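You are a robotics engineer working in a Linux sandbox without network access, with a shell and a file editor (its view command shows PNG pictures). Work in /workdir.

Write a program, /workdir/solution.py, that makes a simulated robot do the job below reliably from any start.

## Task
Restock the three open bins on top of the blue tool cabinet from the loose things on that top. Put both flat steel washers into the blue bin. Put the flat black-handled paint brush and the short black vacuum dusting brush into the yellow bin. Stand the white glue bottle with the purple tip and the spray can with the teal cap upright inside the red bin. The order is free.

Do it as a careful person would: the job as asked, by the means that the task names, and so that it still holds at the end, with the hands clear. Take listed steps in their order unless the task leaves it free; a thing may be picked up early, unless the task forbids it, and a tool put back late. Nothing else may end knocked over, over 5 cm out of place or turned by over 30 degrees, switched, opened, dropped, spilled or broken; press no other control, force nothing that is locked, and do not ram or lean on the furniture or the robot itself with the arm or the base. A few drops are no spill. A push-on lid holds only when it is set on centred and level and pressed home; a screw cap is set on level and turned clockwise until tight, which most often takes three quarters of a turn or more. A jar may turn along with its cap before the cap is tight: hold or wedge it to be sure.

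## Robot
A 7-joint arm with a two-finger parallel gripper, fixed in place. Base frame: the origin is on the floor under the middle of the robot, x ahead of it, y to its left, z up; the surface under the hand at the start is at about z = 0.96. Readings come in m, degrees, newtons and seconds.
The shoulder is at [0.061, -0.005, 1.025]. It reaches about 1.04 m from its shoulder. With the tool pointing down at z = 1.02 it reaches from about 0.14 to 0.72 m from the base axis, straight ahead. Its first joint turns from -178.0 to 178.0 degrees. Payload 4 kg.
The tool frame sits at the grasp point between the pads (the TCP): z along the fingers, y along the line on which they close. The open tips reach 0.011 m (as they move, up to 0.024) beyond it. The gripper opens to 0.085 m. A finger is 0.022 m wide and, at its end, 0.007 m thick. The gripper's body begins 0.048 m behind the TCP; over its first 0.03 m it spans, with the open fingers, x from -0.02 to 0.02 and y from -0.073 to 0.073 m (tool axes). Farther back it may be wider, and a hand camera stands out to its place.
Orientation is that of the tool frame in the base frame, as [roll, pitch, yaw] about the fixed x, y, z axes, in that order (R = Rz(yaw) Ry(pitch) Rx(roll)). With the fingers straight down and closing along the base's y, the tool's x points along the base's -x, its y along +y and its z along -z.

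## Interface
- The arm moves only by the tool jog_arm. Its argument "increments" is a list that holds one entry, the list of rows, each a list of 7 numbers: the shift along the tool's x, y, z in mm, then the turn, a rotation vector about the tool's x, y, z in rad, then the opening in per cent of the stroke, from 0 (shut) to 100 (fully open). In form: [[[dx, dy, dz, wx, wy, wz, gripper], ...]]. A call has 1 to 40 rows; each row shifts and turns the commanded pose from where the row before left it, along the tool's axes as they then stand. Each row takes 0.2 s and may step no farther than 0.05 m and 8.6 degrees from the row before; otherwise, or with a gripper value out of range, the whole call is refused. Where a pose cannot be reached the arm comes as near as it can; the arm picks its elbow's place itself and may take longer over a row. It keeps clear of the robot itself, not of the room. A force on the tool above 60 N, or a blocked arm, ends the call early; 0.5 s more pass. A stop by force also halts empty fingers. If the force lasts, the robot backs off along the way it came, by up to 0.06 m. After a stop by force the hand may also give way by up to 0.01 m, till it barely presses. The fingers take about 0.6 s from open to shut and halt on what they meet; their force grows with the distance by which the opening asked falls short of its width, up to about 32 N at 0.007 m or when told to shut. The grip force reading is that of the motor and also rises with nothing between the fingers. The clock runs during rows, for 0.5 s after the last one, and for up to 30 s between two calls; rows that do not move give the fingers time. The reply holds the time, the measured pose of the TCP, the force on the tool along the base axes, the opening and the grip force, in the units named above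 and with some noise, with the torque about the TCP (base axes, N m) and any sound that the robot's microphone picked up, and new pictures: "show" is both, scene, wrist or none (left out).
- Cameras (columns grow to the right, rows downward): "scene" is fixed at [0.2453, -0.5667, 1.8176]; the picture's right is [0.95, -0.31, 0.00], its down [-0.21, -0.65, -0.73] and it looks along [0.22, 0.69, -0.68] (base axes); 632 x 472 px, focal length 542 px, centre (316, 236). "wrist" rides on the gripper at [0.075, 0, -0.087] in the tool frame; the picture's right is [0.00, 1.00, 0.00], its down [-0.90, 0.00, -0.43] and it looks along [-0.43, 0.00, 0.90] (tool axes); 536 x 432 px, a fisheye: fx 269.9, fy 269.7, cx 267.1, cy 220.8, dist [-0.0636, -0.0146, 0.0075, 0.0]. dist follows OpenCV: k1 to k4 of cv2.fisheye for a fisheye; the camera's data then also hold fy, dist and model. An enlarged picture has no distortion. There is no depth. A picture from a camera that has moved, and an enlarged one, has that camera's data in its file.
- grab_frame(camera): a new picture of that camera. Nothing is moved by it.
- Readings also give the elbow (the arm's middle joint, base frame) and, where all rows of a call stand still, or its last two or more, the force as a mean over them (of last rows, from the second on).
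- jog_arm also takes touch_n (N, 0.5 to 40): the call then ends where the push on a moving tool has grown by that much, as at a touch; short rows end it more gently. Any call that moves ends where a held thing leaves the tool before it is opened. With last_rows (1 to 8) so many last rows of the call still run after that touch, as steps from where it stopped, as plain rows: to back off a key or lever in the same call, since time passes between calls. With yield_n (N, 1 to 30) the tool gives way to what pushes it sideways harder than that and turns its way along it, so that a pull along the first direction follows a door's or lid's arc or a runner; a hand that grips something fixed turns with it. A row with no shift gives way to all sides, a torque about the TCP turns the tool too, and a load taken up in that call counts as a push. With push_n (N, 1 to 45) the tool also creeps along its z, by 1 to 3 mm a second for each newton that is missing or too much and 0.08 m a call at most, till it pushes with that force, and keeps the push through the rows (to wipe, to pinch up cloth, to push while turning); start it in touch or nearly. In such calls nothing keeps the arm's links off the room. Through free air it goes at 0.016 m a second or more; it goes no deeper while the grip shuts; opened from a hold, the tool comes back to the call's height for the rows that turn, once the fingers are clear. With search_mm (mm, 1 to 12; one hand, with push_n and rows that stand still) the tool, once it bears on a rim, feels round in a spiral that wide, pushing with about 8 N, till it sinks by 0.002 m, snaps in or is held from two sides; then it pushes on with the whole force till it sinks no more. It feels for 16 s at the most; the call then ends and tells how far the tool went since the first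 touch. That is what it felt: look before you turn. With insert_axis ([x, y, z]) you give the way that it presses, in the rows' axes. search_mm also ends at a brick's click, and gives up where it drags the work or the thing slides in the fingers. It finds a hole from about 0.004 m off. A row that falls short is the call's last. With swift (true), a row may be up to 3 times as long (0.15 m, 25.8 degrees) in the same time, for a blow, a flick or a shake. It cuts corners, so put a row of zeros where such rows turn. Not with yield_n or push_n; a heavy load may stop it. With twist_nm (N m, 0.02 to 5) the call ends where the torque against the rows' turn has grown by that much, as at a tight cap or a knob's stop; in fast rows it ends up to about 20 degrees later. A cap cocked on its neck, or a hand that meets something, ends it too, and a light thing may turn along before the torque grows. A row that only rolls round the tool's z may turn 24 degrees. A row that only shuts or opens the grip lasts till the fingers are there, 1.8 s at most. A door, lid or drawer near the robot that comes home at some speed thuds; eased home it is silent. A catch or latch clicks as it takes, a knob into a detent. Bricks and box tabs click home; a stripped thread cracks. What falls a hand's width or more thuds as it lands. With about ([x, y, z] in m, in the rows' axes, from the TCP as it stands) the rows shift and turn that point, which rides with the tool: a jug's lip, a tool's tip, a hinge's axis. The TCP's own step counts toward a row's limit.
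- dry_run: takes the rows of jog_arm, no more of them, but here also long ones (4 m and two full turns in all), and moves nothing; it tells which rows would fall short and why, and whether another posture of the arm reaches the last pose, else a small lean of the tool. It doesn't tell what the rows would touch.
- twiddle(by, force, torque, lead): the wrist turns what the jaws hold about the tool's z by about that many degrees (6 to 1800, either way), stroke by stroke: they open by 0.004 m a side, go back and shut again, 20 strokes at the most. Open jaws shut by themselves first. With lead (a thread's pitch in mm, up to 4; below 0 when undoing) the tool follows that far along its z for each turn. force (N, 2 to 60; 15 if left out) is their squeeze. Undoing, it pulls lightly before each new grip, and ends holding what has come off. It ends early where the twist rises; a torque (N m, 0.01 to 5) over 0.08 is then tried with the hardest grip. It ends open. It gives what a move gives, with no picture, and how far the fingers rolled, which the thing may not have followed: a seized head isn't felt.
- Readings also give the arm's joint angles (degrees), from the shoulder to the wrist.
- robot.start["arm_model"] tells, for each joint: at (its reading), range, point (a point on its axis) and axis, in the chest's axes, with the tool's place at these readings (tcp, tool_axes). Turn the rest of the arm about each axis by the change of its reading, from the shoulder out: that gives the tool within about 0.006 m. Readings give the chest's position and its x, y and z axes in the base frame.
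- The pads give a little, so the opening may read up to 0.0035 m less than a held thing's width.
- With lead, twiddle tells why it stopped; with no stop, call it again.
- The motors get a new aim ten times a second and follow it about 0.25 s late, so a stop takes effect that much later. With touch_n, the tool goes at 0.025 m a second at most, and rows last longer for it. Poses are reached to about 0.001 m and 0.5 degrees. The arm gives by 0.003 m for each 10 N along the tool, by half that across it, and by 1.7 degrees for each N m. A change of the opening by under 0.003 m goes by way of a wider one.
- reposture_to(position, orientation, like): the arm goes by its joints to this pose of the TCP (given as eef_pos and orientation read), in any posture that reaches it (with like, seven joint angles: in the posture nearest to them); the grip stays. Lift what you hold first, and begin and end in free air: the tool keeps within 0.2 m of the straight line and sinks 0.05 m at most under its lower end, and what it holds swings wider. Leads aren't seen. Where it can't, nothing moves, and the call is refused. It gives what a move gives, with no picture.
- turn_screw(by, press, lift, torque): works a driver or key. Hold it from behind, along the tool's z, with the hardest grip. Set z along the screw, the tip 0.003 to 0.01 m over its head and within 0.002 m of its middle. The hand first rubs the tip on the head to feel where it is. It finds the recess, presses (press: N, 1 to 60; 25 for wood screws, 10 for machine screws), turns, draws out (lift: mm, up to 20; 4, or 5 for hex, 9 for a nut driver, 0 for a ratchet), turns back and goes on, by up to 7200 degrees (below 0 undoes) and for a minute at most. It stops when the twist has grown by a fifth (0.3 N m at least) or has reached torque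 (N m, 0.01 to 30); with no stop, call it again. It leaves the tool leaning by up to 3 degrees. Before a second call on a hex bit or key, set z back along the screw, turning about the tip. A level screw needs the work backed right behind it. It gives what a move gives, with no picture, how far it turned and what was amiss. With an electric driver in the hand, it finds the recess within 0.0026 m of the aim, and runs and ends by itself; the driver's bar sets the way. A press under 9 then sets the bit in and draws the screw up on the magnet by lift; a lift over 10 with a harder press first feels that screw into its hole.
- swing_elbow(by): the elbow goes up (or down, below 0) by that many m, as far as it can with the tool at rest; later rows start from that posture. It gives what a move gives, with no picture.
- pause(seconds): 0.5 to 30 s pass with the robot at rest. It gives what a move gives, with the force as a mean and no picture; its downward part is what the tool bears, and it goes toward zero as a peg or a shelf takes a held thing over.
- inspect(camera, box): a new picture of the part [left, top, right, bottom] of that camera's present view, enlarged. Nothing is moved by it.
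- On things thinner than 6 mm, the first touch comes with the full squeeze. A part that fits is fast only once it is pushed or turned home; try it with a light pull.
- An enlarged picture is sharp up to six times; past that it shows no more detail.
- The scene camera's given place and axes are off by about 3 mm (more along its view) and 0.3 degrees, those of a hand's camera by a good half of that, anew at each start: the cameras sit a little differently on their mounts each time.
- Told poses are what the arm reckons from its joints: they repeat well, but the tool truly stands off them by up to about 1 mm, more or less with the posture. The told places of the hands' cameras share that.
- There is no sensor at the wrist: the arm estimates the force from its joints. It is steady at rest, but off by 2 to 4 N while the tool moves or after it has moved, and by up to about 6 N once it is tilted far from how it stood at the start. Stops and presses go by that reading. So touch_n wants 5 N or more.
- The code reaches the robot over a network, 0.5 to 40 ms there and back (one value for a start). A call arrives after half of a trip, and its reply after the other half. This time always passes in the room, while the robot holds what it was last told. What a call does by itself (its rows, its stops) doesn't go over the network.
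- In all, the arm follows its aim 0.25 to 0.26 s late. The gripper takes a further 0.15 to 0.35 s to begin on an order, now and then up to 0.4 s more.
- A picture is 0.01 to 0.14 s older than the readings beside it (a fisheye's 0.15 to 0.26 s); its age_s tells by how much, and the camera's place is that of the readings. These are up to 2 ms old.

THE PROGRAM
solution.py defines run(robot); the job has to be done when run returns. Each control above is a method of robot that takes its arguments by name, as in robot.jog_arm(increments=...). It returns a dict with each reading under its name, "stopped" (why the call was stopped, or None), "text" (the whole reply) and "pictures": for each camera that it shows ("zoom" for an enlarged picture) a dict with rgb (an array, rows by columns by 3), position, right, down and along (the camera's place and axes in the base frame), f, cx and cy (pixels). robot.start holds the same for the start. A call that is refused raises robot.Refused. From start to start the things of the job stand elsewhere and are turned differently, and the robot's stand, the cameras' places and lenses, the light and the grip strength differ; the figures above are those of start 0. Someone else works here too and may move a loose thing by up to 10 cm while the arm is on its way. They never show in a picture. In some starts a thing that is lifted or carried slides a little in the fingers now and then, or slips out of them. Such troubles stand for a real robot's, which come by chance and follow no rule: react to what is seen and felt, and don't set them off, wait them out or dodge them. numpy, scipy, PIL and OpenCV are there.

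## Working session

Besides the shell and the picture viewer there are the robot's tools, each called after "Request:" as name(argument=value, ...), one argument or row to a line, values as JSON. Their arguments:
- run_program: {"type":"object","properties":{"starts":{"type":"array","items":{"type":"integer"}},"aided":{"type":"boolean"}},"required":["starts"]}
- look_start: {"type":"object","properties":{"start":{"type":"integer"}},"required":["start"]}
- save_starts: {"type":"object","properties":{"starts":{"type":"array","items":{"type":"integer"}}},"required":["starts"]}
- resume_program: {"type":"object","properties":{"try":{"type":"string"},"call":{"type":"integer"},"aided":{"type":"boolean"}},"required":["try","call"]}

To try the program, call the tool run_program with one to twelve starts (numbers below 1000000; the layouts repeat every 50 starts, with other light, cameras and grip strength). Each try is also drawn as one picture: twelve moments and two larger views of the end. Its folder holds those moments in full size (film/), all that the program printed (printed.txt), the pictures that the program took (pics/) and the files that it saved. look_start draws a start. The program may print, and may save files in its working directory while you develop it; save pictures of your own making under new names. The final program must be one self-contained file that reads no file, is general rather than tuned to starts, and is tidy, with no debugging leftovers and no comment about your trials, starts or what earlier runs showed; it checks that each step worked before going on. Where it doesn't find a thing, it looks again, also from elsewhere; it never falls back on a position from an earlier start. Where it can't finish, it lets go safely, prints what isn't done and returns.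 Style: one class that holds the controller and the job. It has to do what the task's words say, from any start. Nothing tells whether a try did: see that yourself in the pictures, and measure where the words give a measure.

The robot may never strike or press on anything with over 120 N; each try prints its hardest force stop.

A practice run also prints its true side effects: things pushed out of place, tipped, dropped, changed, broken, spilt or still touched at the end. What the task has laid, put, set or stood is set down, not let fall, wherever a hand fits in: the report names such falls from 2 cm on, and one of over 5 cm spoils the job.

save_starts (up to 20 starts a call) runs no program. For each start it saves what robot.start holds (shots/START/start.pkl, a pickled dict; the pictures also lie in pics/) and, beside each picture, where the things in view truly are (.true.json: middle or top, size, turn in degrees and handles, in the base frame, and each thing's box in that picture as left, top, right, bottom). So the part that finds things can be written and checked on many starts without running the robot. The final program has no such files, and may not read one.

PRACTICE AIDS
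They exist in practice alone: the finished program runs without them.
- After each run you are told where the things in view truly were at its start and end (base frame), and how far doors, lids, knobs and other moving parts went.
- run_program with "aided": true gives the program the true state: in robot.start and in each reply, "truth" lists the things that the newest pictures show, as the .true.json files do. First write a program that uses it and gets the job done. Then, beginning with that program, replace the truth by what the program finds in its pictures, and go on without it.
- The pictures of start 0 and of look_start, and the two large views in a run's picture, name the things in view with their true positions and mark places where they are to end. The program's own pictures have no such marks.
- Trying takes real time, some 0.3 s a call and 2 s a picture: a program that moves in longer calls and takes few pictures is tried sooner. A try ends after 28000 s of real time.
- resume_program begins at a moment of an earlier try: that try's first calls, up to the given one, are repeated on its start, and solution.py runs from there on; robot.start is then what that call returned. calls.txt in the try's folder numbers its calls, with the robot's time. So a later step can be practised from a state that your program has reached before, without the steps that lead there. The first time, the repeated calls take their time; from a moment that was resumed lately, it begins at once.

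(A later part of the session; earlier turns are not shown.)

Request:
run_program(
  starts=[200,201,202,203,204,205,206,207,208,209,210,211],
  aided=true,
)

```text
start 200: the program ran to its end; ended at 302 s after 178 calls; force stops 0; side effects: none; picture: runs/037_start200/film.png
truly, at the start (base frame, m): washer middle [0.362, -0.086, 0.961], turned -111.0 degrees; parts bin middle [0.657, 0.03, 1.022], turned -90.0 degrees; washer middle [0.409, 0.181, 0.961], turned -120.0 degrees; black-handled paint brush middle [0.531, 0.15, 0.966], turned -90.0 degrees; parts bin middle [0.657, 0.25, 1.022], turned -90.0 degrees; black dusting brush attachment middle [0.458, 0.252, 0.979], turned -87.0 degrees; glue bottle middle [0.452, 0.069, 1.047], turned -167.0 degrees; parts bin top [0.602, -0.152, 0.964], turned -96.0 degrees; contact cleaner can middle [0.419, -0.082, 1.041], turned 170.0 degrees; lid middle [0.419, -0.082, 1.113], turned 170.0 degrees; parts bin middle [0.602, -0.152, 1.022], turned -96.0 degrees; top tool cabinet drawer middle [0.458, 0.03, 0.841], slid to 0.0 (shut 0.0, open 0.375)
truly, at the end (base frame, m): washer middle [0.685, 0.032, 0.965], turned -74.0 degrees; parts bin middle [0.657, 0.03, 1.022], turned -90.0 degrees; washer middle [0.624, 0.025, 0.965], turned -110.0 degrees; black-handled paint brush middle [0.654, 0.252, 0.97], turned -91.0 degrees; parts bin middle [0.657, 0.25, 1.022], turned -90.0 degrees; black dusting brush attachment middle [0.639, 0.273, 0.99], turned -70.0 degrees; glue bottle middle [0.552, -0.131, 1.051], turned -175.0 degrees; parts bin top [0.602, -0.152, 0.964], turned -96.0 degrees; contact cleaner can middle [0.651, -0.158, 1.045], turned 138.0 degrees; lid middle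 [0.651, -0.158, 1.117], turned 138.0 degrees; parts bin middle [0.602, -0.152, 1.022], turned -96.0 degrees; top tool cabinet drawer middle [0.458, 0.03, 0.841], slid to 0.0 (shut 0.0, open 0.375)
truly, parts that move: top tool cabinet drawer slides from 0 (shut) to 375 (open) mm: 0 at the start, 0 to 0 on the way, 0 at the end; second tool cabinet drawer slides from 0 (shut) to 375 (open) mm: 0 at the start, 0 to 0 on the way, 0 at the end

start 201: the program ran to its end; ended at 309 s after 180 calls; force stops 0; side effects: none; picture: runs/037_start201/film.png
truly, at the start (base frame, m): washer middle [0.566, 0.051, 0.961], turned 118.0 degrees; parts bin middle [0.757, 0.03, 1.022], turned -90.0 degrees; washer middle [0.485, 0.165, 0.961], turned -14.0 degrees; black-handled paint brush middle [0.631, 0.15, 0.966], turned -90.0 degrees; parts bin middle [0.757, 0.25, 1.022], turned -90.0 degrees; black dusting brush attachment middle [0.558, 0.252, 0.979], turned -87.0 degrees; glue bottle middle [0.478, -0.154, 1.047], turned -37.0 degrees; parts bin top [0.757, -0.19, 0.964], turned -90.0 degrees; contact cleaner can middle [0.543, -0.252, 1.041], turned -59.0 degrees; lid middle [0.543, -0.252, 1.113], turned -59.0 degrees
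truly, at the end (base frame, m): washer middle [0.715, 0.001, 0.965], turned -33.0 degrees; parts bin middle [0.757, 0.03, 1.022], turned -90.0 degrees; washer middle [0.783, 0.047, 0.965], turned -129.0 degrees; black-handled paint brush middle [0.752, 0.249, 0.97], turned -90.0 degrees; parts bin middle [0.757, 0.25, 1.022], turned -90.0 degrees; black dusting brush attachment middle [0.752, 0.269, 0.994], turned -50.0 degrees; glue bottle middle [0.706, -0.175, 1.051], turned 35.0 degrees; parts bin top [0.757, -0.19, 0.964], turned -90.0 degrees; contact cleaner can middle [0.803, -0.193, 1.045], turned -102.0 degrees; lid middle [0.803, -0.193, 1.117], turned -102.0 degrees; top tool cabinet drawer middle [0.558, 0.03, 0.841], slid to 0.0 (shut 0.0, open 0.375); parts bin middle [0.757, -0.19, 1.022], turned -90.0 degrees
truly, parts that move: top tool cabinet drawer slides from 0 (shut) to 375 (open) mm: 0 at the start, 0 to 0 on the way, 0 at the end; second tool cabinet drawer slides from 0 (shut) to 375 (open) mm: 0 at the start, 0 to 0 on the way, 0 at the end

start 202: the program ran to its end; ended at 322 s after 196 calls; force stops 0; side effects: none; picture: runs/037_start202/film.png
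truly, at the start (base frame, m): washer middle [0.392, 0.013, 0.961], turned -95.0 degrees; parts bin middle [0.657, 0.08, 1.022], turned -90.0 degrees; washer middle [0.476, 0.031, 0.961], turned 61.0 degrees; black-handled paint brush middle [0.531, 0.2, 0.966], turned -90.0 degrees; parts bin middle [0.657, 0.3, 1.022], turned -90.0 degrees; black dusting brush attachment middle [0.458, 0.302, 0.979], turned -87.0 degrees; glue bottle middle [0.408, -0.113, 1.047], turned -65.0 degrees; parts bin top [0.657, -0.14, 0.964], turned -90.0 degrees; contact cleaner can middle [0.466, -0.204, 1.041], turned 171.0 degrees; lid middle [0.466, -0.204, 1.113], turned 171.0 degrees; parts bin middle [0.657, -0.14, 1.022], turned -90.0 degrees
truly, at the end (base frame, m): washer middle [0.673, 0.094, 0.965], turned -2.0 degrees; parts bin middle [0.655, 0.079, 1.022], turned -90.0 degrees; washer middle [0.584, 0.081, 0.965], turned 5.0 degrees; black-handled paint brush middle [0.645, 0.3, 0.97], turned -91.0 degrees; parts bin middle [0.657, 0.301, 1.022], turned -90.0 degrees; black dusting brush attachment middle [0.64, 0.321, 0.993], turned -62.0 degrees; glue bottle middle [0.604, -0.122, 1.051], turned -119.0 degrees; contact cleaner can middle [0.703, -0.136, 1.045], turned 147.0 degrees; lid middle [0.703, -0.136, 1.117], turned 147.0 degrees; top tool cabinet drawer middle [0.458, 0.08, 0.841], slid to 0.0 (shut 0.0, open 0.375); toothbrush middle [0.655, 0.259, 0.972], turned 0.0 degrees; parts bin middle [0.657, -0.14, 1.022], turned -90.0 degrees
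truly, parts that move: top tool cabinet drawer slides from 0 (shut) to 375 (open) mm: 0 at the start, 0 to 0 on the way, 0 at the end; second tool cabinet drawer slides from 0 (shut) to 375 (open) mm: 0 at the start, 0 to 0 on the way, 0 at the end; third tool cabinet drawer slides from 0 (shut) to 375 (open) mm: 0 at the start, 0 to 0 on the way, 0 at the end

start 203: the program ran to its end; ended at 306 s after 185 calls; force stops 0; side effects: none; picture: runs/037_start203/film.png
truly, at the start (base frame, m): washer middle [0.571, -0.008, 0.961], turned -129.0 degrees; parts bin middle [0.757, 0.08, 1.022], turned -90.0 degrees; washer middle [0.469, 0.083, 0.961], turned 88.0 degrees; black-handled paint brush middle [0.631, 0.2, 0.966], turned -90.0 degrees; parts bin middle [0.757, 0.3, 1.022], turned -90.0 degrees; black dusting brush attachment middle [0.558, 0.302, 0.979], turned -87.0 degrees; glue bottle middle [0.503, -0.012, 1.047], turned 139.0 degrees; contact cleaner can middle [0.52, -0.146, 1.041], turned -5.0 degrees; lid middle [0.52, -0.146, 1.113], turned -5.0 degrees
truly, at the end (base frame, m): washer middle [0.788, 0.087, 0.965], turned -162.0 degrees; parts bin middle [0.757, 0.08, 1.022], turned -90.0 degrees; washer middle [0.723, 0.116, 0.965], turned 164.0 degrees; black-handled paint brush middle [0.744, 0.292, 0.97], turned -95.0 degrees; parts bin middle [0.757, 0.3, 1.022], turned -90.0 degrees; black dusting brush attachment middle [0.753, 0.33, 0.983], turned -71.0 degrees; glue bottle middle [0.653, -0.16, 1.051], turned 129.0 degrees; contact cleaner can middle [0.743, -0.173, 1.045], turned -18.0 degrees; lid middle [0.743, -0.173, 1.117], turned -18.0 degrees; parts bin middle [0.706, -0.174, 1.022],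 turned 91.0 degrees; toothbrush middle [0.755, 0.258, 0.972], turned 0.0 degrees; top tool cabinet drawer middle [0.558, 0.08, 0.841], slid to 0.0 (shut 0.0, open 0.375)
truly, parts that move: top tool cabinet drawer slides from 0 (shut) to 375 (open) mm: 0 at the start, 0 to 0 on the way, 0 at the end; second tool cabinet drawer slides from 0 (shut) to 375 (open) mm: 0 at the start, 0 to 0 on the way, 0 at the end; third tool cabinet drawer slides from 0 (shut) to 375 (open) mm: 0 at the start, 0 to 0 on the way, 0 at the end

start 204: the program ran to its end; ended at 421 s after 302 calls; force stops 0; side effects: none; picture: runs/037_start204/film.png
truly, at the start (base frame, m): washer middle [0.631, -0.08, 0.961], turned 148.0 degrees; parts bin middle [0.707, 0.03, 1.022], turned -90.0 degrees; washer middle [0.407, -0.076, 0.961], turned -70.0 degrees; black-handled paint brush middle [0.581, 0.15, 0.966], turned -90.0 degrees; parts bin middle [0.707, 0.25, 1.022], turned -90.0 degrees; black dusting brush attachment middle [0.508, 0.252, 0.979], turned -87.0 degrees; glue bottle middle [0.513, -0.102, 1.047], turned 66.0 degrees; contact cleaner can middle [0.442, -0.217, 1.041], turned 21.0 degrees
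truly, at the end (base frame, m): washer middle [0.734, 0.033, 0.965], turned -132.0 degrees; parts bin middle [0.707, 0.03, 1.022], turned -90.0 degrees; washer middle [0.657, 0.032, 0.965], turned -106.0 degrees; black-handled paint brush middle [0.685, 0.261, 0.97], turned -68.0 degrees; parts bin middle [0.707, 0.25, 1.022], turned -90.0 degrees; black dusting brush attachment middle [0.72, 0.252, 0.992], turned -41.0 degrees; glue bottle middle [0.662, -0.205, 1.051], turned 84.0 degrees; contact cleaner can middle [0.758, -0.213, 1.045], turned -8.0 degrees; lid middle [0.758, -0.213, 1.117], turned -8.0 degrees; toothbrush middle [0.705, 0.208, 0.972], turned 0.0 degrees; top tool cabinet drawer middle [0.508, 0.03, 0.841], slid to 0.0 (shut 0.0, open 0.375)
truly, parts that move: top tool cabinet drawer slides from 0 (shut) to 375 (open) mm: 0 at the start, 0 to 0 on the way, 0 at the end; second tool cabinet drawer slides from 0 (shut) to 375 (open) mm: 0 at the start, 0 to 0 on the way, 0 at the end
Looking again: the washer slipped out of the fingers.
Looking again: the washer slipped out of the fingers.
Looking again: the hand has no room for the washer.

start 205: the program ran to its end; ended at 347 s after 222 calls; force stops 0; side effects: none; picture: runs/037_start205/film.png
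truly, at the start (base frame, m): washer middle [0.439, 0.191, 0.961], turned -174.0 degrees; parts bin middle [0.707, 0.03, 1.022], turned -90.0 degrees; washer middle [0.519, -0.03, 0.961], turned -153.0 degrees; black-handled paint brush middle [0.581, 0.15, 0.966], turned -90.0 degrees; parts bin middle [0.707, 0.25, 1.022], turned -90.0 degrees; black dusting brush attachment middle [0.508, 0.252, 0.979], turned -87.0 degrees; glue bottle middle [0.441, 0.127, 1.047], turned -54.0 degrees; parts bin top [0.645, -0.181, 0.964], turned 79.0 degrees; contact cleaner can middle [0.439, -0.249, 1.041], turned 84.0 degrees; lid middle [0.439, -0.249, 1.113], turned 84.0 degrees; parts bin middle [0.645, -0.181, 1.022], turned 79.0 degrees
truly, at the end (base frame, m): washer middle [0.655, 0.028, 0.965], turned -176.0 degrees; parts bin middle [0.707, 0.03, 1.022], turned -90.0 degrees; washer middle [0.74, 0.001, 0.965], turned -106.0 degrees; black-handled paint brush middle [0.692, 0.26, 0.97], turned -68.0 degrees; parts bin middle [0.707, 0.25, 1.022], turned -90.0 degrees; black dusting brush attachment middle [0.668, 0.267, 0.994], turned -52.0 degrees; glue bottle middle [0.596, -0.158, 1.051], turned -51.0 degrees; contact cleaner can middle [0.688, -0.19, 1.045], turned 159.0 degrees; lid middle [0.688, -0.19, 1.117], turned 159.0 degrees; parts bin middle [0.645, -0.181, 1.022], turned 79.0 degrees; top tool cabinet drawer middle [0.508, 0.03, 0.841], slid to 0.0 (shut 0.0, open 0.375); toothbrush middle [0.705, 0.208, 0.972], turned 0.0 degrees
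truly, parts that move: top tool cabinet drawer slides from 0 (shut) to 375 (open) mm: 0 at the start, 0 to 0 on the way, 0 at the end; second tool cabinet drawer slides from 0 (shut) to 375 (open) mm: 0 at the start, 0 to 0 on the way, 0 at the end; third tool cabinet drawer slides from 0 (shut) to 375 (open) mm: 0 at the start, 0 to 0 on the way, 0 at the end
Looking again: the washer slipped out of the fingers.

start 206: the program ran to its end; ended at 299 s after 181 calls; force stops 0; side effects: none; picture: runs/037_start206/film.png
truly, at the start (base frame, m): washer middle [0.459, 0.054, 0.961], turned 140.0 degrees; parts bin middle [0.707, -0.02, 1.022], turned -90.0 degrees; washer middle [0.419, -0.039, 0.961], turned -95.0 degrees; black-handled paint brush middle [0.581, 0.1, 0.966], turned -90.0 degrees; parts bin middle [0.707, 0.2, 1.022], turned -90.0 degrees; black dusting brush attachment middle [0.508, 0.202, 0.979], turned -87.0 degrees; glue bottle middle [0.538, -0.103, 1.047], turned -45.0 degrees; parts bin top [0.716, -0.2, 0.964], turned -89.0 degrees; contact cleaner can middle [0.433, -0.288, 1.041], turned 146.0 degrees; lid middle [0.433, -0.288, 1.113], turned 146.0 degrees
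truly, at the end (base frame, m): washer middle [0.664, -0.024, 0.965], turned 98.0 degrees; parts bin middle [0.707, -0.02, 1.022], turned -90.0 degrees; washer middle [0.735, -0.033, 0.965], turned -134.0 degrees; black-handled paint brush middle [0.694, 0.197, 0.97], turned -92.0 degrees; parts bin middle [0.707, 0.2, 1.022], turned -90.0 degrees; black dusting brush attachment middle [0.724, 0.226, 0.988], turned -67.0 degrees; glue bottle middle [0.663, -0.188, 1.051], turned -13.0 degrees; parts bin top [0.716, -0.2, 0.964], turned -89.0 degrees; contact cleaner can middle [0.764, -0.207, 1.045], turned 113.0 degrees; lid middle [0.764, -0.207, 1.117], turned 113.0 degrees; parts bin middle [0.716, -0.2, 1.022], turned -89.0 degrees; top tool cabinet drawer middle [0.508, -0.02, 0.841], slid to 0.0 (shut 0.0, open 0.375)
truly, parts that move: top tool cabinet drawer slides from 0 (shut) to 375 (open) mm: 0 at the start, 0 to 0 on the way, 0 at the end

start 207: the program ran to its end; ended at 308 s after 185 calls; force stops 0; side effects: none; picture: runs/037_start207/film.png
truly, at the start (base frame, m): washer middle [0.456, -0.007, 0.961], turned 87.0 degrees; parts bin middle [0.707, 0.03, 1.022], turned -90.0 degrees; washer middle [0.445, 0.074, 0.961], turned -116.0 degrees; black-handled paint brush middle [0.487, 0.139, 0.966], turned 90.0 degrees; parts bin middle [0.707, 0.25, 1.022], turned -90.0 degrees; black dusting brush attachment middle [0.508, 0.252, 0.979], turned -87.0 degrees; glue bottle middle [0.432, -0.076, 1.047], turned -164.0 degrees; parts bin top [0.65, -0.155, 0.964], turned 95.0 degrees; contact cleaner can middle [0.455, -0.194, 1.041], turned -163.0 degrees; lid middle [0.455, -0.194, 1.113], turned -163.0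 degrees; parts bin middle [0.65, -0.155, 1.022], turned 95.0 degrees
truly, at the end (base frame, m): washer middle [0.735, 0.017, 0.965], turned -7.0 degrees; parts bin middle [0.707, 0.03, 1.022], turned -90.0 degrees; washer middle [0.662, 0.028, 0.965], turned -161.0 degrees; black-handled paint brush middle [0.699, 0.247, 0.97], turned 89.0 degrees; parts bin middle [0.707, 0.25, 1.022], turned -90.0 degrees; black dusting brush attachment middle [0.721, 0.267, 0.993], turned -54.0 degrees; glue bottle middle [0.597, -0.146, 1.051], turned 169.0 degrees; parts bin top [0.65, -0.155, 0.964], turned 95.0 degrees; contact cleaner can middle [0.696, -0.15, 1.045], turned -177.0 degrees; lid middle [0.696, -0.15, 1.117], turned -177.0 degrees; parts bin middle [0.65, -0.155, 1.022], turned 95.0 degrees; top tool cabinet drawer middle [0.508, 0.03, 0.841], slid to 0.0 (shut 0.0, open 0.375); toothbrush middle [0.705, 0.208, 0.972], turned 0.0 degrees
truly, parts that move: top tool cabinet drawer slides from 0 (shut) to 375 (open) mm: 0 at the start, 0 to 0 on the way, 0 at the end; second tool cabinet drawer slides from 0 (shut) to 375 (open) mm: 0 at the start, 0 to 0 on the way, 0 at the end; third tool cabinet drawer slides from 0 (shut) to 375 (open) mm: 0 at the start, 0 to 0 on the way, 0 at the end

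start 208: the program ran to its end; ended at 561 s after 403 calls; force stops 0; side effects: none; picture: runs/037_start208/film.png
truly, at the start (base frame, m): washer middle [0.459, 0.259, 0.961], turned -134.0 degrees; parts bin middle [0.757, 0.03, 1.022], turned -90.0 degrees; washer middle [0.586, -0.237, 0.961], turned -3.0 degrees; black-handled paint brush middle [0.546, 0.082, 0.966], turned -145.0 degrees; parts bin middle [0.757, 0.25, 1.022], turned -90.0 degrees; black dusting brush attachment middle [0.558, 0.252, 0.979], turned -87.0 degrees; glue bottle middle [0.555, -0.123, 1.047], turned -86.0 degrees; contact cleaner can middle [0.511, -0.208, 1.041], turned -91.0 degrees
truly, at the end (base frame, m): washer middle [0.783, 0.058, 0.965], turned 177.0 degrees; parts bin middle [0.754, 0.031, 1.022], turned -90.0 degrees; washer middle [0.708, 0.002, 0.965], turned 58.0 degrees; black-handled paint brush middle [0.744, 0.248, 0.97], turned -89.0 degrees; parts bin middle [0.757, 0.25, 1.022], turned -90.0 degrees; black dusting brush attachment middle [0.735, 0.269, 0.992], turned -58.0 degrees; glue bottle middle [0.705, -0.174, 1.051], turned -33.0 degrees; parts bin top [0.757, -0.19, 0.964], turned -90.0 degrees; contact cleaner can middle [0.8, -0.195, 1.045], turned -106.0 degrees; lid middle [0.8, -0.195, 1.117], turned -106.0 degrees; toothbrush middle [0.755, 0.208, 0.972], turned 0.0 degrees; top tool cabinet drawer middle [0.558, 0.03, 0.841], slid to 0.0 (shut 0.0, open 0.375); parts bin middle [0.757, -0.19, 1.022], turned -90.0 degrees
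truly, parts that move: top tool cabinet drawer slides from 0 (shut) to 375 (open) mm: 0 at the start, 0 to 0 on the way, 0 at the end
Looking again: the paint brush slipped out of the fingers.
Looking again: the washer slipped out of the fingers.
Looking again: the washer slipped out of the fingers.
Looking again: the washer slipped out of the fingers.
Looking again: the hand has no room for the washer.

start 209: the program ran to its end; ended at 314 s after 181 calls; force stops 0; side effects: none; picture: runs/037_start209/film.png
truly, at the start (base frame, m): washer middle [0.406, 0.038, 0.961], turned -50.0 degrees; parts bin middle [0.657, 0.03, 1.022], turned -90.0 degrees; washer middle [0.371, -0.024, 0.961], turned 80.0 degrees; black-handled paint brush middle [0.456, 0.038, 0.966], turned -173.0 degrees; parts bin middle [0.657, 0.25, 1.022], turned -90.0 degrees; black dusting brush attachment middle [0.458, 0.252, 0.979], turned -87.0 degrees; glue bottle middle [0.457, -0.136, 1.047], turned -180.0 degrees; parts bin top [0.657, -0.19, 0.964], turned -90.0 degrees; contact cleaner can middle [0.382, -0.224, 1.041], turned -93.0 degrees; lid middle [0.382, -0.224, 1.113], turned -93.0 degrees; parts bin middle [0.657, -0.19, 1.022], turned -90.0 degrees; top tool cabinet drawer middle [0.458, 0.03, 0.841], slid to 0.0 (shut 0.0, open 0.375)
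truly, at the end (base frame, m): washer middle [0.626, 0.065, 0.965], turned 64.0 degrees; parts bin middle [0.657, 0.03, 1.022], turned -90.0 degrees; washer middle [0.683, 0.031, 0.965], turned 112.0 degrees; black-handled paint brush middle [0.644, 0.251, 0.97], turned -90.0 degrees; parts bin middle [0.657, 0.25, 1.022], turned -90.0 degrees; black dusting brush attachment middle [0.694, 0.252, 0.993], turned -51.0 degrees; glue bottle middle [0.604, -0.173, 1.051], turned -107.0 degrees; parts bin top [0.657, -0.19, 0.964], turned -90.0 degrees; contact cleaner can middle [0.704, -0.193, 1.045], turned -110.0 degrees; lid middle [0.704, -0.193, 1.117], turned -110.0 degrees; top tool cabinet drawer middle [0.458, 0.03, 0.841], slid to 0.0 (shut 0.0, open 0.375); parts bin middle [0.657, -0.19, 1.022], turned -90.0 degrees
truly, parts that move: top tool cabinet drawer slides from 0 (shut) to 375 (open) mm: 0 at the start, 0 to 0 on the way, 0 at the end

start 210: the program ran to its end; ended at 401 s after 339 calls; force stops 0; side effects: none; picture: runs/037_start210/film.png
truly, at the start (base frame, m): washer middle [0.413, 0.052, 0.961], turned 107.0 degrees; parts bin middle [0.707, 0.03, 1.022], turned -90.0 degrees; washer middle [0.45, -0.153, 0.961], turned -118.0 degrees; black-handled paint brush middle [0.581, 0.15, 0.966], turned -90.0 degrees; parts bin middle [0.707, 0.25, 1.022], turned -90.0 degrees; black dusting brush attachment middle [0.508, 0.252, 0.979], turned -87.0 degrees; glue bottle middle [0.456, -0.063, 1.047], turned 148.0 degrees; parts bin top [0.676, -0.178, 0.964], turned -96.0 degrees; contact cleaner can middle [0.49, -0.254, 1.041], turned 62.0 degrees
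truly, at the end (base frame, m): washer middle [0.673, 0.052, 0.965], turned -176.0 degrees; parts bin middle [0.707, 0.03, 1.022], turned -90.0 degrees; washer middle [0.74, 0.027, 0.965], turned -132.0 degrees; black-handled paint brush middle [0.697, 0.253, 0.97], turned -90.0 degrees; parts bin middle [0.707, 0.25, 1.022], turned -90.0 degrees; black dusting brush attachment middle [0.696, 0.272, 0.994], turned -57.0 degrees; glue bottle middle [0.62, -0.158, 1.051], turned 115.0 degrees; parts bin top [0.676, -0.178, 0.964], turned -96.0 degrees; contact cleaner can middle [0.724, -0.182, 1.045], turned 112.0 degrees; lid middle [0.724, -0.182, 1.117], turned 112.0 degrees; parts bin middle [0.676, -0.178, 1.022], turned -96.0 degrees; toothbrush middle [0.705, 0.208, 0.972], turned 0.0 degrees; top tool cabinet drawer middle [0.508, 0.03, 0.841], slid to 0.0 (shut 0.0, open 0.375)
truly, parts that move: top tool cabinet drawer slides from 0 (shut) to 375 (open) mm: 0 at the start, 0 to 0 on the way, 0 at the end; second tool cabinet drawer slides from 0 (shut) to 375 (open) mm: 0 at the start, 0 to 0 on the way, 0 at the end
Looking again: the washer slipped out of the fingers.
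Looking again: the washer slipped out of the fingers.
Looking again: the washer slipped out of the fingers.
Looking again: the hand has no room for the washer.
Looking again: the hand has no room for the washer.

start 211: the program ran to its end; ended at 311 s after 185 calls; force stops 0; side effects: none; picture: runs/037_start211/film.png
truly, at the start (base frame, m): washer middle [0.547, 0.251, 0.961], turned 37.0 degrees; parts bin middle [0.707, 0.08, 1.022], turned -90.0 degrees; washer middle [0.468, 0.15, 0.961], turned 21.0 degrees; black-handled paint brush middle [0.581, 0.2, 0.966], turned -90.0 degrees; parts bin middle [0.707, 0.3, 1.022], turned -90.0 degrees; black dusting brush attachment middle [0.508, 0.302, 0.979], turned -87.0 degrees; glue bottle middle [0.429, 0.049, 1.047], turned 35.0 degrees; parts bin top [0.657, -0.158, 0.964], turned 85.0 degrees; contact cleaner can middle [0.432, -0.218, 1.041], turned 112.0 degrees
truly, at the end (base frame, m): washer middle [0.74, 0.096, 0.965], turned 54.0 degrees; parts bin middle [0.707, 0.08, 1.022], turned -90.0 degrees; washer middle [0.675, 0.116, 0.965], turned 133.0 degrees; black-handled paint brush middle [0.705, 0.299, 0.97], turned -92.0 degrees; parts bin middle [0.707, 0.3, 1.022], turned -90.0 degrees; black dusting brush attachment middle [0.687, 0.322, 0.987], turned -67.0 degrees; glue bottle middle [0.607, -0.135, 1.051], turned -23.0 degrees; parts bin top [0.657, -0.158, 0.964], turned 85.0 degrees; contact cleaner can middle [0.707, -0.157, 1.045], turned 92.0 degrees; lid middle [0.707, -0.157, 1.117], turned 92.0 degrees; parts bin middle [0.657, -0.158, 1.022], turned 85.0 degrees; top tool cabinet drawer middle [0.508, 0.08, 0.841], slid to 0.0 (shut 0.0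, open 0.375)
truly, parts that move: top tool cabinet drawer slides from 0 (shut) to 375 (open) mm: 0 at the start, 0 to 0 on the way, 0 at the end; second tool cabinet drawer slides from 0 (shut) to 375 (open) mm: 0 at the start, 0 to 0 on the way, 0 at the end; third tool cabinet drawer slides from 0 (shut) to 375 (open) mm: 0 at the start, 0 to 0 on the way, 0 at the end
```

```bash
cd /workdir; cat > dev/wstat.py <<'EOF'
import glob,re,sys
for d in sorted(glob.glob('/workdir/runs/'+sys.argv[1])):
    L=open(d+'/notes.txt').read().split('\n'); out=[]; kind=None; cur=None
    for line in L:
        m=re.search(r'\] plan (.*?) \[',line)
        if m: kind=m[1]
        m=re.match(r'#(\d+) jog_arm (\d+) .* t ([\d.]+) \[(.*?)\].* w ([\d.]+) ([\d.]+) q',line)
        if not m or kind!='washer': continue
        w,f,t=float(m[5]),float(m[6]),float(m[3]); z=float(m[4].split(',')[2])
        if cur is None and 0.0224<w<0.025 and f>3: cur=[t,f,w]
        elif cur and 'left the tool' in line:
            out.append(f"X({cur[1]:.0f}N w{cur[2]*1e3:.1f} {t-cur[0]:.0f}s z{z:.2f})"); cur=None
        elif cur and w>0.027: out.append(f"ok({cur[1]:.0f}N)"); cur=None
    print(d[-12:-8]+d[-3:],*out)
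EOF
python3 dev/wstat.py '03[67]_*'; python3 dev/wstat.py '034_start1[79]*' | cut -c1-330
```

```text
036_184 ok(17N) X(16N w24.0 1s z0.99) X(19N w23.5 11s z1.14)
036_194 ok(12N) ok(14N) ok(11N) ok(12N)
036_199 ok(12N) ok(9N)
037_200 ok(4N) ok(12N)
037_201 ok(6N) ok(8N)
037_202 ok(13N) ok(16N)
037_203 ok(15N) ok(20N)
037_204 X(17N w23.2 2s z1.01) X(17N w24.0 9s z1.09) ok(17N)
037_205 X(16N w24.1 1s z0.99) ok(18N) ok(15N)
037_206 ok(14N) ok(13N)
037_207 ok(16N) ok(15N)
037_208 X(9N w23.7 5s z1.13) X(7N w23.1 5s z1.16) ok(8N) X(6N w23.1 10s z1.08)
037_209 ok(15N) ok(17N)
037_210 X(9N w23.5 8s z1.14) X(9N w23.3 5s z1.12) X(10N w24.0 9s z1.08)
037_211 ok(10N) ok(12N)
034_176 ok(7N) X(5N w23.3 22s z1.11) ok(5N) X(6N w23.3 2s z1.01) ok(7N) X(7N w23.3 8s z1.04) ok(7N) X(8N w23.5 5s z1.04) ok(5N) X(7N w23.5 12s z1.01) ok(7N) X(7N w23.5 16s z1.04)
034_193 X(5N w23.5 7s z1.13) ok(6N) X(5N w23.5 8s z1.13) ok(7N) ok(8N) X(7N w24.0 6s z1.13) X(7N w23.2 13s z1.09) X(4N w23.2 25s z1.14) X(7N w24.0 8s z1.08) X(8N w24.0 3s z1.01) ok(8N) X(4N w23.2 12s z1.13)
034_198 ok(5N) ok(5N) X(5N w24.1 27s z1.07) ok(5N) X(4N w23.3 5s z1.10) X(4N w23.3 14s z1.19) X(4N w23.3 9s z1.12) X(4N w23.3 20s z1.01) X(4N w23.7 17s z1.19) ok(5N)
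```

```bash
cd /workdir; wc -l src/*.py; cat dev/final.sh; cat src/a_head.py
```

```text
  385 src/a_head.py
  303 src/b_see.py
  166 src/c_look.py
  234 src/d_plan.py
   88 src/e_move.py
  192 src/f_job.py
 1368 total
#!/bin/bash
cd /workdir
cat src/[a-y]_*.py | python3 -c "
import sys,re
s=sys.stdin.read()
s=s.replace('    def note(self, *words):\n        pass\n\n','')
s=re.sub(r'^ *self\.note\(.*\n','',s,flags=re.M)
open('solution.py','w').write(s)
import ast; ast.parse(s); assert 'note(' not in s
"
"""Restock the three bins on the tool cabinet from the loose things on its top.

Lengths are in metres, angles in radians, and poses are 4 x 4 matrices in the base frame.
Most helpers work on whole batches of poses, so that plans and fits can be found by sampling.
"""
from collections import namedtuple
from contextlib import suppress
from types import SimpleNamespace

import cv2
import numpy as np
from scipy import fft
from scipy.ndimage import map_coordinates
from scipy.spatial.transform import Rotation

TOP = 0.96                    # height of the mat on the cabinet
BIN_FLOOR = 0.004             # heights above the mat
BIN_HEIGHT = 0.125
BIN_ROOM = (0.110, 0.068)     # half length and half width of a bin's floor
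MAT = (0.223, 0.334)          # half depth and half width of the mat
STROKE = 0.085
FAR = 0.09                    # nothing farther off than this matters for clearance
HOVER = 0.06                  # the last look at a thing is taken this far before the grip
LIFT = 0.03                   # the hold is checked at this height
NEAR = 0.025                  # the last stretch of setting down goes straight down
WORST = 30                    # a plan that costs more is too tight to be carried out
ATTEMPTS = 6                  # for each thing
CAMERA = np.array([0.075, 0, -0.087])
DOWN = np.diag([1.0, -1.0, -1.0, 1.0])

# A shape is a list of solids: middle x, y, z, half sizes x, y, z, and a radius added in x and y.
# A bin's x runs from its low front to its back. The cabinet has its rim, the wall and the shelf.
SHAPES = {
    "cabinet": [(-0.227, 0, 0, 0.004, 0.342, 0.012, 0), (0.227, 0, 0, 0.004, 0.342, 0.012, 0),
                (0, -0.338, 0, 0.231, 0.004, 0.012, 0), (0, 0.338, 0, 0.231, 0.004, 0.012, 0),
                (0.44, 0, 0.5, 0.2, 1.0, 0.6, 0), (0, 0.565, 0.5, 0.3, 0.2, 0.6, 0)],
    "bin": [(0, -0.073, 0.0625, 0.1175, 0.002, 0.0625, 0),
            (0, 0.073, 0.0625, 0.1175, 0.002, 0.0625, 0),
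            (0.112, 0, 0.0625, 0.006, 0.075, 0.0625, 0),
            (-0.114, 0, 0.035, 0.0035, 0.075, 0.035, 0),
            (-0.114, -0.069, 0.0625, 0.0035, 0.006, 0.0625, 0),
            (-0.114, 0.069, 0.0625, 0.0035, 0.006, 0.0625, 0)],
    "spray can": [(0, 0, 0.088, 0, 0, 0.088, 0.033)],
    "glue bottle": [(0, 0, 0.054, 0, 0, 0.054, 0.033), (0, 0, 0.115, 0, 0, 0.007, 0.024),
                    (0, 0, 0.136, 0, 0, 0.014, 0.0145), (0, 0, 0.162, 0, 0, 0.013, 0.006)],
    "paint brush": [(-0.035, 0, 0.006, 0.045, 0, 0.006, 0.0095),
                    (0.058, 0, 0.006, 0.038, 0.021, 0.006, 0)],
    "dusting brush": [(0, 0, -0.015, 0, 0, 0.041, 0.0145), (0.0155, 0, 0.039, 0, 0, 0.019, 0.023)],
    "washer": [(0, 0, 0.0013, 0, 0, 0.0013, 0.012)],
}

# For each kind of thing, in the order of work: its bin, how many there are, its width where it is
# gripped and the least that reads as a hold, the openings with which the fingers come, squeeze and
# go, the pitch and roll of the tool that it bears, and how far back from its middle it is gripped.
# The can is taken aslant, to reach its body below the push-on cap. A washer is squeezed lightly,
# or it springs out from between the fingertips.
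Handling = namedtuple("Handling", "bin count width least come squeeze go pitch roll span")
JOB = {
    "spray can": Handling("red", 1, 0.066, 0.05, 0.085, [0], 0.08, (0.85, 1.15), 0, 0),
    "glue bottle": Handling("red", 1, 0.0285, 0.019, 0.06, [0], 0.052, (-0.3, 0.9), 0, 0),
    "paint brush": Handling("yellow", 1, 0.016, 0.007, 0.036, [0], 0.025, (-0.5, 0.7), 0, -0.07),
    "dusting brush": Handling("yellow", 1, 0.029, 0.019, 0.052, [0], 0.038, (-0.5, 0.7), 0.4,
                              -0.04),
    "washer": Handling("blue", 2, 0.024, 0.0224, 0.038, [0.0255, 0.02], 0.03, (0, 0), 0, 0),
}
TINTS = {"red": (1, -0.5, -0.5), "blue": (-1, 0, 1), "yellow": (0.5, 0.5, -1)}
BINS = tuple(TINTS)
TALL = {"spray can": 0.033, "glue bottle": 0.021}     # height of the axis when it lies
MIDDLE = 0.088                                        # half the height of either

# For the flat things: the height of the outline and of the top, and the least score of a sighting
# on the mat and in a bin.
Flat = namedtuple("Flat", "outline top on_mat in_bin")
FLAT = {"washer": Flat(0.002, 0.0025, 0.7, 0.7), "paint brush": Flat(0.008, 0.011, 0.47, 0.63),
        "dusting brush": Flat(0.018, 0.033, 0.62, 0.67)}

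# The choices in setting down, lowest and highest: x and y in the bin, the tool's yaw, its added
# lean in x and y, the gap left below, and the shift in x and y and the outward lean above the bin.
PLACING = np.array([(-0.09, -0.05, -2.6, -0.6, -0.6, 0, -0.12, -0.08, 0),
                    (0.09, 0.05, 2.6, 0.6, 0.6, 0.016, 0.04, 0.08, 0.5)])

# The choices in standing a fallen thing up: the tool's pitch, and the turn and shift of the foot.
RAISING = np.array([(-1.4, -3, -0.12, -0.12), (1.4, 3, 0.12, 0.12)])

# Colours as ranges of OpenCV's hue, saturation and value.
COLOURS = {
    "red": [((0, 105, 28), (9, 255, 255)), ((162, 105, 28), (180, 255, 255))],
    "yellow": [((17, 115, 70), (34, 255, 255))],
    "blue": [((101, 80, 35), (122, 255, 255))],
    "teal": [((76, 80, 45), (98, 255, 255))],
    "purple": [((125, 65, 55), (152, 255, 255))],
    "white": [((0, 0, 105), (180, 70, 255))],
    "label": [((0, 0, 85), (180, 80, 255)), ((76, 60, 45), (98, 255, 255))],
}


def shift(x=0.0, y=0.0, z=0.0):
    step = np.stack(np.broadcast_arrays(x, y, z), -1)
    pose = np.tile(np.eye(4), step.shape[:-1] + (1, 1))
    pose[..., :3, 3] = step
    return pose


def turn(x=0.0, y=0.0, z=0.0):
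    vector = np.stack(np.broadcast_arrays(x, y, z), -1)
    pose = np.tile(np.eye(4), vector.shape[:-1] + (1, 1))
    matrix = Rotation.from_rotvec(vector.reshape(-1, 3)).as_matrix()
    pose[..., :3, :3] = matrix.reshape(vector.shape[:-1] + (3, 3))
    return pose


def lean(x, y):
    """The turn that swings what points down toward the level direction (x, y), by its length."""
    return turn(y, -x)


def ground(x, y, heading, height=0.0):
    return shift(x, y, TOP + height) @ turn(z=heading)


def heading_of(pose):
    return np.arctan2(pose[..., 1, 0], pose[..., 0, 0])


def wrap(angle):
    return (angle + np.pi) % (2 * np.pi) - np.pi


def tool_pose(reading):
    pose = shift(*reading["eef_pos"])
    pose[:3, :3] = Rotation.from_euler("xyz", reading["orientation"], degrees=True).as_matrix()
    return pose


def to_pose(vector):
    x, y, z, lean_x, lean_y, yaw = np.moveaxis(vector, -1, 0)
    return shift(x, y, z) @ lean(lean_x, lean_y) @ turn(z=yaw) @ DOWN


def to_vector(pose):
    """A tool pose as its place, its lean in x and y, and its yaw, which is least facing outward."""
    (x, y, z), finger = np.moveaxis(pose[..., :3, 3], -1, 0), np.moveaxis(pose[..., :3, 2], -1, 0)
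    leaning = finger[:2] / np.sinc(np.arccos(np.clip(-finger[2], -1, 1)) / np.pi)
    azimuth = np.arctan2(y, x)
    yaw = azimuth + wrap(heading_of(lean(*-leaning) @ pose) - azimuth)
    return np.stack([x, y, z, *leaning, yaw], -1)


def between(start, end, count):
    """Poses on the straight ways from each start to its end."""
    start, end = to_vector(start), to_vector(end)
    end[..., 5] = start[..., 5] + wrap(end[..., 5] - start[..., 5])
    return to_pose(np.linspace(start, end, count, axis=-2))


def with_approaches(ways):
    """Ways of the tool, with the poses by which it comes to their start and leaves their end."""
    ends = ways[:, [0, -1]]
    return np.concatenate([ways, ends @ shift(z=-HOVER / 2), ends @ shift(z=-HOVER)], 1)


def apart(first, second):
    """How far two poses are apart, a turn counted at an arm of 0.12 m."""
    difference = (first - second)[..., :3, :] * (0.085, 0.085, 0.085, 1)
    return np.linalg.norm(difference, axis=(-2, -1))


def apply(pose, points):
    return points @ np.swapaxes(pose[..., :3, :3], -1, -2) + pose[..., None, :3, 3]


def over(value, limit, scale):
    """A penalty that is nil up to the limit and one at a scale beyond it."""
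    return (np.maximum(value - limit, 0) / scale) ** 2


def ring(radius, z, count=16):
    angle = np.arange(count) * 2 * np.pi / count
    return np.column_stack([radius * np.cos(angle), radius * np.sin(angle), np.full(count, z)])


def along(corners, step):
    """Evenly spaced points on a line through the corners."""
    corners = np.array(corners, float)
    way = np.r_[0, np.cumsum(np.linalg.norm(np.diff(corners, axis=0), axis=1))]
    at = np.linspace(0, way[-1], max(2, round(way[-1] / step) + 1))
    return np.column_stack([np.interp(at, way, column) for column in corners.T])


def skin(solids):
    """Points spread over the sides of a shape."""
    points = []
    for x, y, z, half_x, half_y, half_z, radius in solids:
        circle = apply(turn(z=np.pi / 16), ring(1, 0))
        edge = np.sign(circle) * (half_x, half_y, 0) + radius * circle
        edge = along([*edge, edge[0]], 0.012)[:-1] + (x, y, z)
        spiral = np.tile(edge, (int(np.ceil(half_z / 0.03 - 0.25)), 1))
        spiral[:, 2] += np.linspace(-half_z, half_z, len(spiral))
        points += [edge - (0, 0, half_z), spiral, edge + (0, 0, half_z)]
    return np.vstack(points)


def body(kind, base, rest=np.eye(4), solids=None):
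    """A thing: its level frame on what it rests on, and how its shape lies in that frame."""
    return SimpleNamespace(kind=kind, base=base, rest=rest, solids=solids or SHAPES[kind])


def is_fallen(thing):
    return thing.kind in TALL and thing.rest[2, 2] < 0.5


def aside(first, second):
    """The level distance between two frames."""
    return np.linalg.norm((first - second)[..., :2, 3], axis=-1)


def distance(points, bodies):
    """Signed distance from each point to the nearest of the bodies, up to FAR."""
    flat = np.ascontiguousarray(points.reshape(-1, 3).T, np.float32)
    nearest = np.full(flat.shape[1], FAR, np.float32)
    for thing in bodies:
        solids = np.array(thing.solids, np.float32)
        inverse = np.linalg.inv(thing.base @ thing.rest).astype(np.float32)
        local = inverse[:3, :3] @ flat + inverse[:3, 3:]
        extent = solids[:, 3:6] + solids[:, 6:] + 0.07
        low, high = (solids[:, :3] - extent).min(0), (solids[:, :3] + extent).max(0)
        near = np.flatnonzero(((local > low[:, None]) & (local < high[:, None])).all(0))
        local, best = local[:, near], nearest[near]
        for solid in solids:
            x, y, z = np.abs(local - solid[:3, None]) - solid[3:6, None]
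            best = np.minimum(best, corner_distance(corner_distance(x, y) - solid[6], z))
        nearest[near] = best
    return nearest.reshape(points.shape[:-1])


def corner_distance(a, b):
    return np.sqrt(np.maximum(a, 0) ** 2 + np.maximum(b, 0) ** 2) + np.minimum(np.maximum(a, b), 0)


def tip_reach(width):
    """How far the fingertips stand beyond the TCP: they swing on links as they open."""
    return np.sqrt(0.0572 ** 2 - (width / 2 - 0.0059) ** 2) - 0.033


def tip_corners(width):
    return np.array([(x, side * (width / 2 + y), tip_reach(width))
                     for x in (-0.011, 0.011) for y in (0, 0.007) for side in (-1, 1)])


def hand_balls(width):
    """Fingers, gripper, cameras and wrist as balls (x, y, z, radius) in the tool frame."""
    inner, tip = 500 * width, 1000 * tip_reach(width)
    knuckle = (np.interp(width, (0, 0.03, 0.06, STROKE), (56, 60.5, 62.5, 62)), -63 - 295 * width)
    finger = [(x, inner + 3.5, tip - 4, 4.5) for x in (-7, 0, 7)]
    finger += [(x, inner + 6.5, tip - z, 7) for x in (-4, 4) for z in (12, 23, 34)]
    outer_link = along([(inner + 24, tip - 50), knuckle], 12)
    inner_link = along([(inner + 7, tip - 45), (13, -78)], 19)
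    links = [(x, y, z, 7) for x in (-7.5, 7.5) for y, z in outer_link]
    links += [(x, y, z, 7) for x in (-13, 13) for y, z in inner_link]
    palm = [(0, 12, -63, 16), (0, 27, -83, 17),
            (-47, 10, -91, 9), (-47, 10, -112, 10), (-39, 10, -91, 9)]
    cameras = [(84, 7, -90, 8), (91, 7, -103, 8), (71, 7, -96, 8), (78, 7, -109, 8),
               (64, 34, -152, 14), (64, 12, -152, 14), (44, 34, -152, 14)]
    wrist = [(*point, 8) for point in ring(30, -110, 14)]
    wrist += [(58, 0, -112, 7), (45, 0, -118, 7), (0, 0, -310, 50)]
    wrist += [(0, 0, z, 39) for z in (-138, -160, -190, -220, -250, -280)]
    side = np.array(finger + links + palm + cameras)
    return np.vstack([side, side * (1, -1, 1, 1), wrist]) / 1000


def project(view, points):
    """Columns and rows of points in a view's picture."""
    ray = points - view["position"]
    x, y, z = ray @ view["right"], ray @ view["down"], ray @ view["along"]
    if view.get("model") == "fisheye":
        radius = np.hypot(x, y) + 1e-9
        angle = np.minimum(np.arctan2(radius, z), 1.5)
        scale = angle * np.polyval([*view["dist"][::-1], 1], angle ** 2) / radius
    else:
        scale = 1 / np.maximum(z, 0.01)
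    return (view["cx"] - 0.5 + view["f"] * scale * x,
            view["cy"] - 0.5 + view.get("fy", view["f"]) * scale * y)


def sample(view, image, points, outside=0.0):
    column, row = project(view, points)
    return map_coordinates(image, [row, column], order=1, cval=outside, output=np.float32)


def colour_mask(view, colour):
    return np.any([cv2.inRange(view["hsv"], low, high) for low, high in COLOURS[colour]], axis=0)


def disc(radius):
    return cv2.getStructuringElement(cv2.MORPH_ELLIPSE, (2 * radius + 1,) * 2)


def grow(mask, pixels):
    return cv2.dilate(mask.astype(np.uint8), disc(pixels)) > 0


def coloured_parts(kind):
    """The convex parts of a bin (named by its colour) or of a tall thing, by their colour.

    The first colour is the one whose outline shows sharply.
    """
    if kind == "spray can":
        cap = [ring(0.033, z, 30) for z in (0.131, 0.15, 0.17)] + [ring(0.029, 0.1755, 30)]
        return {"teal": [np.vstack(cap)],
                "label": [ring(0.031, z, 12) for z in (0.008, 0.05, 0.09)]}
    if kind == "glue bottle":
        collar = [ring(0.0143, z, 20) for z in (0.134, 0.141, 0.149)]
        nozzle = [ring(0.007, 0.153, 8), ring(0.005, 0.164, 8), ring(0.003, 0.175, 8)]
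        return {"purple": [np.vstack(collar), np.vstack(nozzle)],
                "white": [ring(0.017, 0.092), ring(0.014, 0.108)]}
    high = np.array([(-0.1165, 0.075, 0.125), (0.1165, 0.075, 0.125), (-0.116, 0.073, 0.069)])
    low = np.array([(-0.113, 0.071, 0.001), (0.113, 0.071, 0.001)])
    mirror = np.array((1, -1, 1))
    side = np.array([high[0], high[1], low[1], low[0]])
    walls = [side, side * mirror, [high[1], high[1] * mirror, low[1] * mirror, low[1]],
             [high[2], high[2] * mirror, low[0] * mirror, low[0]], [*low, *low[::-1] * mirror]]
    return {kind: [np.vstack([along([wall[i - 1], wall[i]], 0.012) for i in range(4)])
                   for wall in walls]}


def contour(eye, parts):
    """Which points of the convex parts lie on their common outline, as seen from the eye."""
    sight = np.vstack(parts).mean(0) - eye
    across = np.linalg.svd(sight[None])[2][1:]
    canvas, drawn = np.zeros((1000, 1000), np.uint8), []
    for part in parts:
        ray = part - eye
        flat = ray @ across.T * (sight @ sight / np.maximum(ray @ sight, 1e-4))[:, None]
        drawn.append(np.int32(np.clip(1500 * flat + 500, 2, 997)))
        cv2.fillConvexPoly(canvas, cv2.convexHull(drawn[-1]), 1)
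    column, row = np.vstack(drawn).T
    return grow(canvas == 0, 1)[row, column]


def lying(height, roll=0.0):
    """The rest of a shape whose z runs along the ground frame's x at this height."""
    return shift(z=height) @ turn(x=roll) @ turn(y=np.pi / 2)


def outlines(kind, on_mat):
    """For each way that a flat thing can lie: its rest, and its outline as seen from above.

    An outline is a list of (line, shade). The thing is on the left of each line, and the shade
    tells how much brighter it is there. In a bin it is not brightness but greyness that counts.
    """
    circle = ring(1, 0, 24)[[*range(24), 0], :2]
    if kind == "washer":
        return [(np.eye(4), [(0.012 * circle, 1), (0.0065 * circle[::-1], 1.5)])]
    if kind == "paint brush":
        side = np.array([(0.029, 0.02), (0.021, 0.012), (0.008, 0.0065), (-0.01, 0.0065),
                         (-0.06, 0.009), (-0.083, 0.0065)])
        inner, edge, outer = ([*half, *half[::-1] * (1, -1)]
                              for half in (side + (0, by) for by in (-0.002, 0, 0.0015)))
        ferrule = [(0.057, -0.021), (0.057, 0.021), (0.0305, 0.021), (0.0305, -0.021),
                   (0.057, -0.021)]
        bristles = [(0.057, -0.021), (0.092, -0.022), (0.092, 0.022), (0.057, 0.021)]
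        return [(np.eye(4), [(outer, -0.4), (inner, 0.4), (ferrule, 1), (bristles, 0.7)] if on_mat
                 else [([*edge, *bristles, edge[0]], 1)])]
    tube = [(0.016, 0.0145), (-0.055, 0.0135), (-0.055, -0.0135), (0.016, -0.0145)]
    arc = circle[[*range(16, 24), *range(9)]] * (0.021, 0.027)
    dark = -1 if on_mat else 1
    return [(lying(0.018, roll), [(tube, dark), (arc + (0.039, 0.0155 * np.sin(roll)), 0.6 * dark)])
            for roll in (-1.9, 1.9, np.pi)]


def stencil(outline):
    """An outline as weighted points, x + iy: on its edge with their normals, and inside it."""
    grid = np.mgrid[-0.09:0.1:0.004, -0.046:0.05:0.004].reshape(2, -1).T
    edge, normals, tones = [], [], np.zeros(len(grid))
    for line, shade in outline:
        inside = [cv2.pointPolygonTest(np.float32(line), point, True) > 0.001 for point in grid]
        line = along(line, 0.002) @ (1, 1j)
        edge += [*(line[1:] + line[:-1]) / 2]
        normals += [*1j * np.diff(line) * shade]
        tones[inside] += shade * np.sign((line[:-1].conj() @ line[1:]).imag)
    return SimpleNamespace(edge=np.array(edge), normals=normals / np.abs(normals).sum(),
                           fill=grid[tones != 0] @ (1, 1j),
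                           tones=tones[tones != 0] / np.abs(tones).sum())
```

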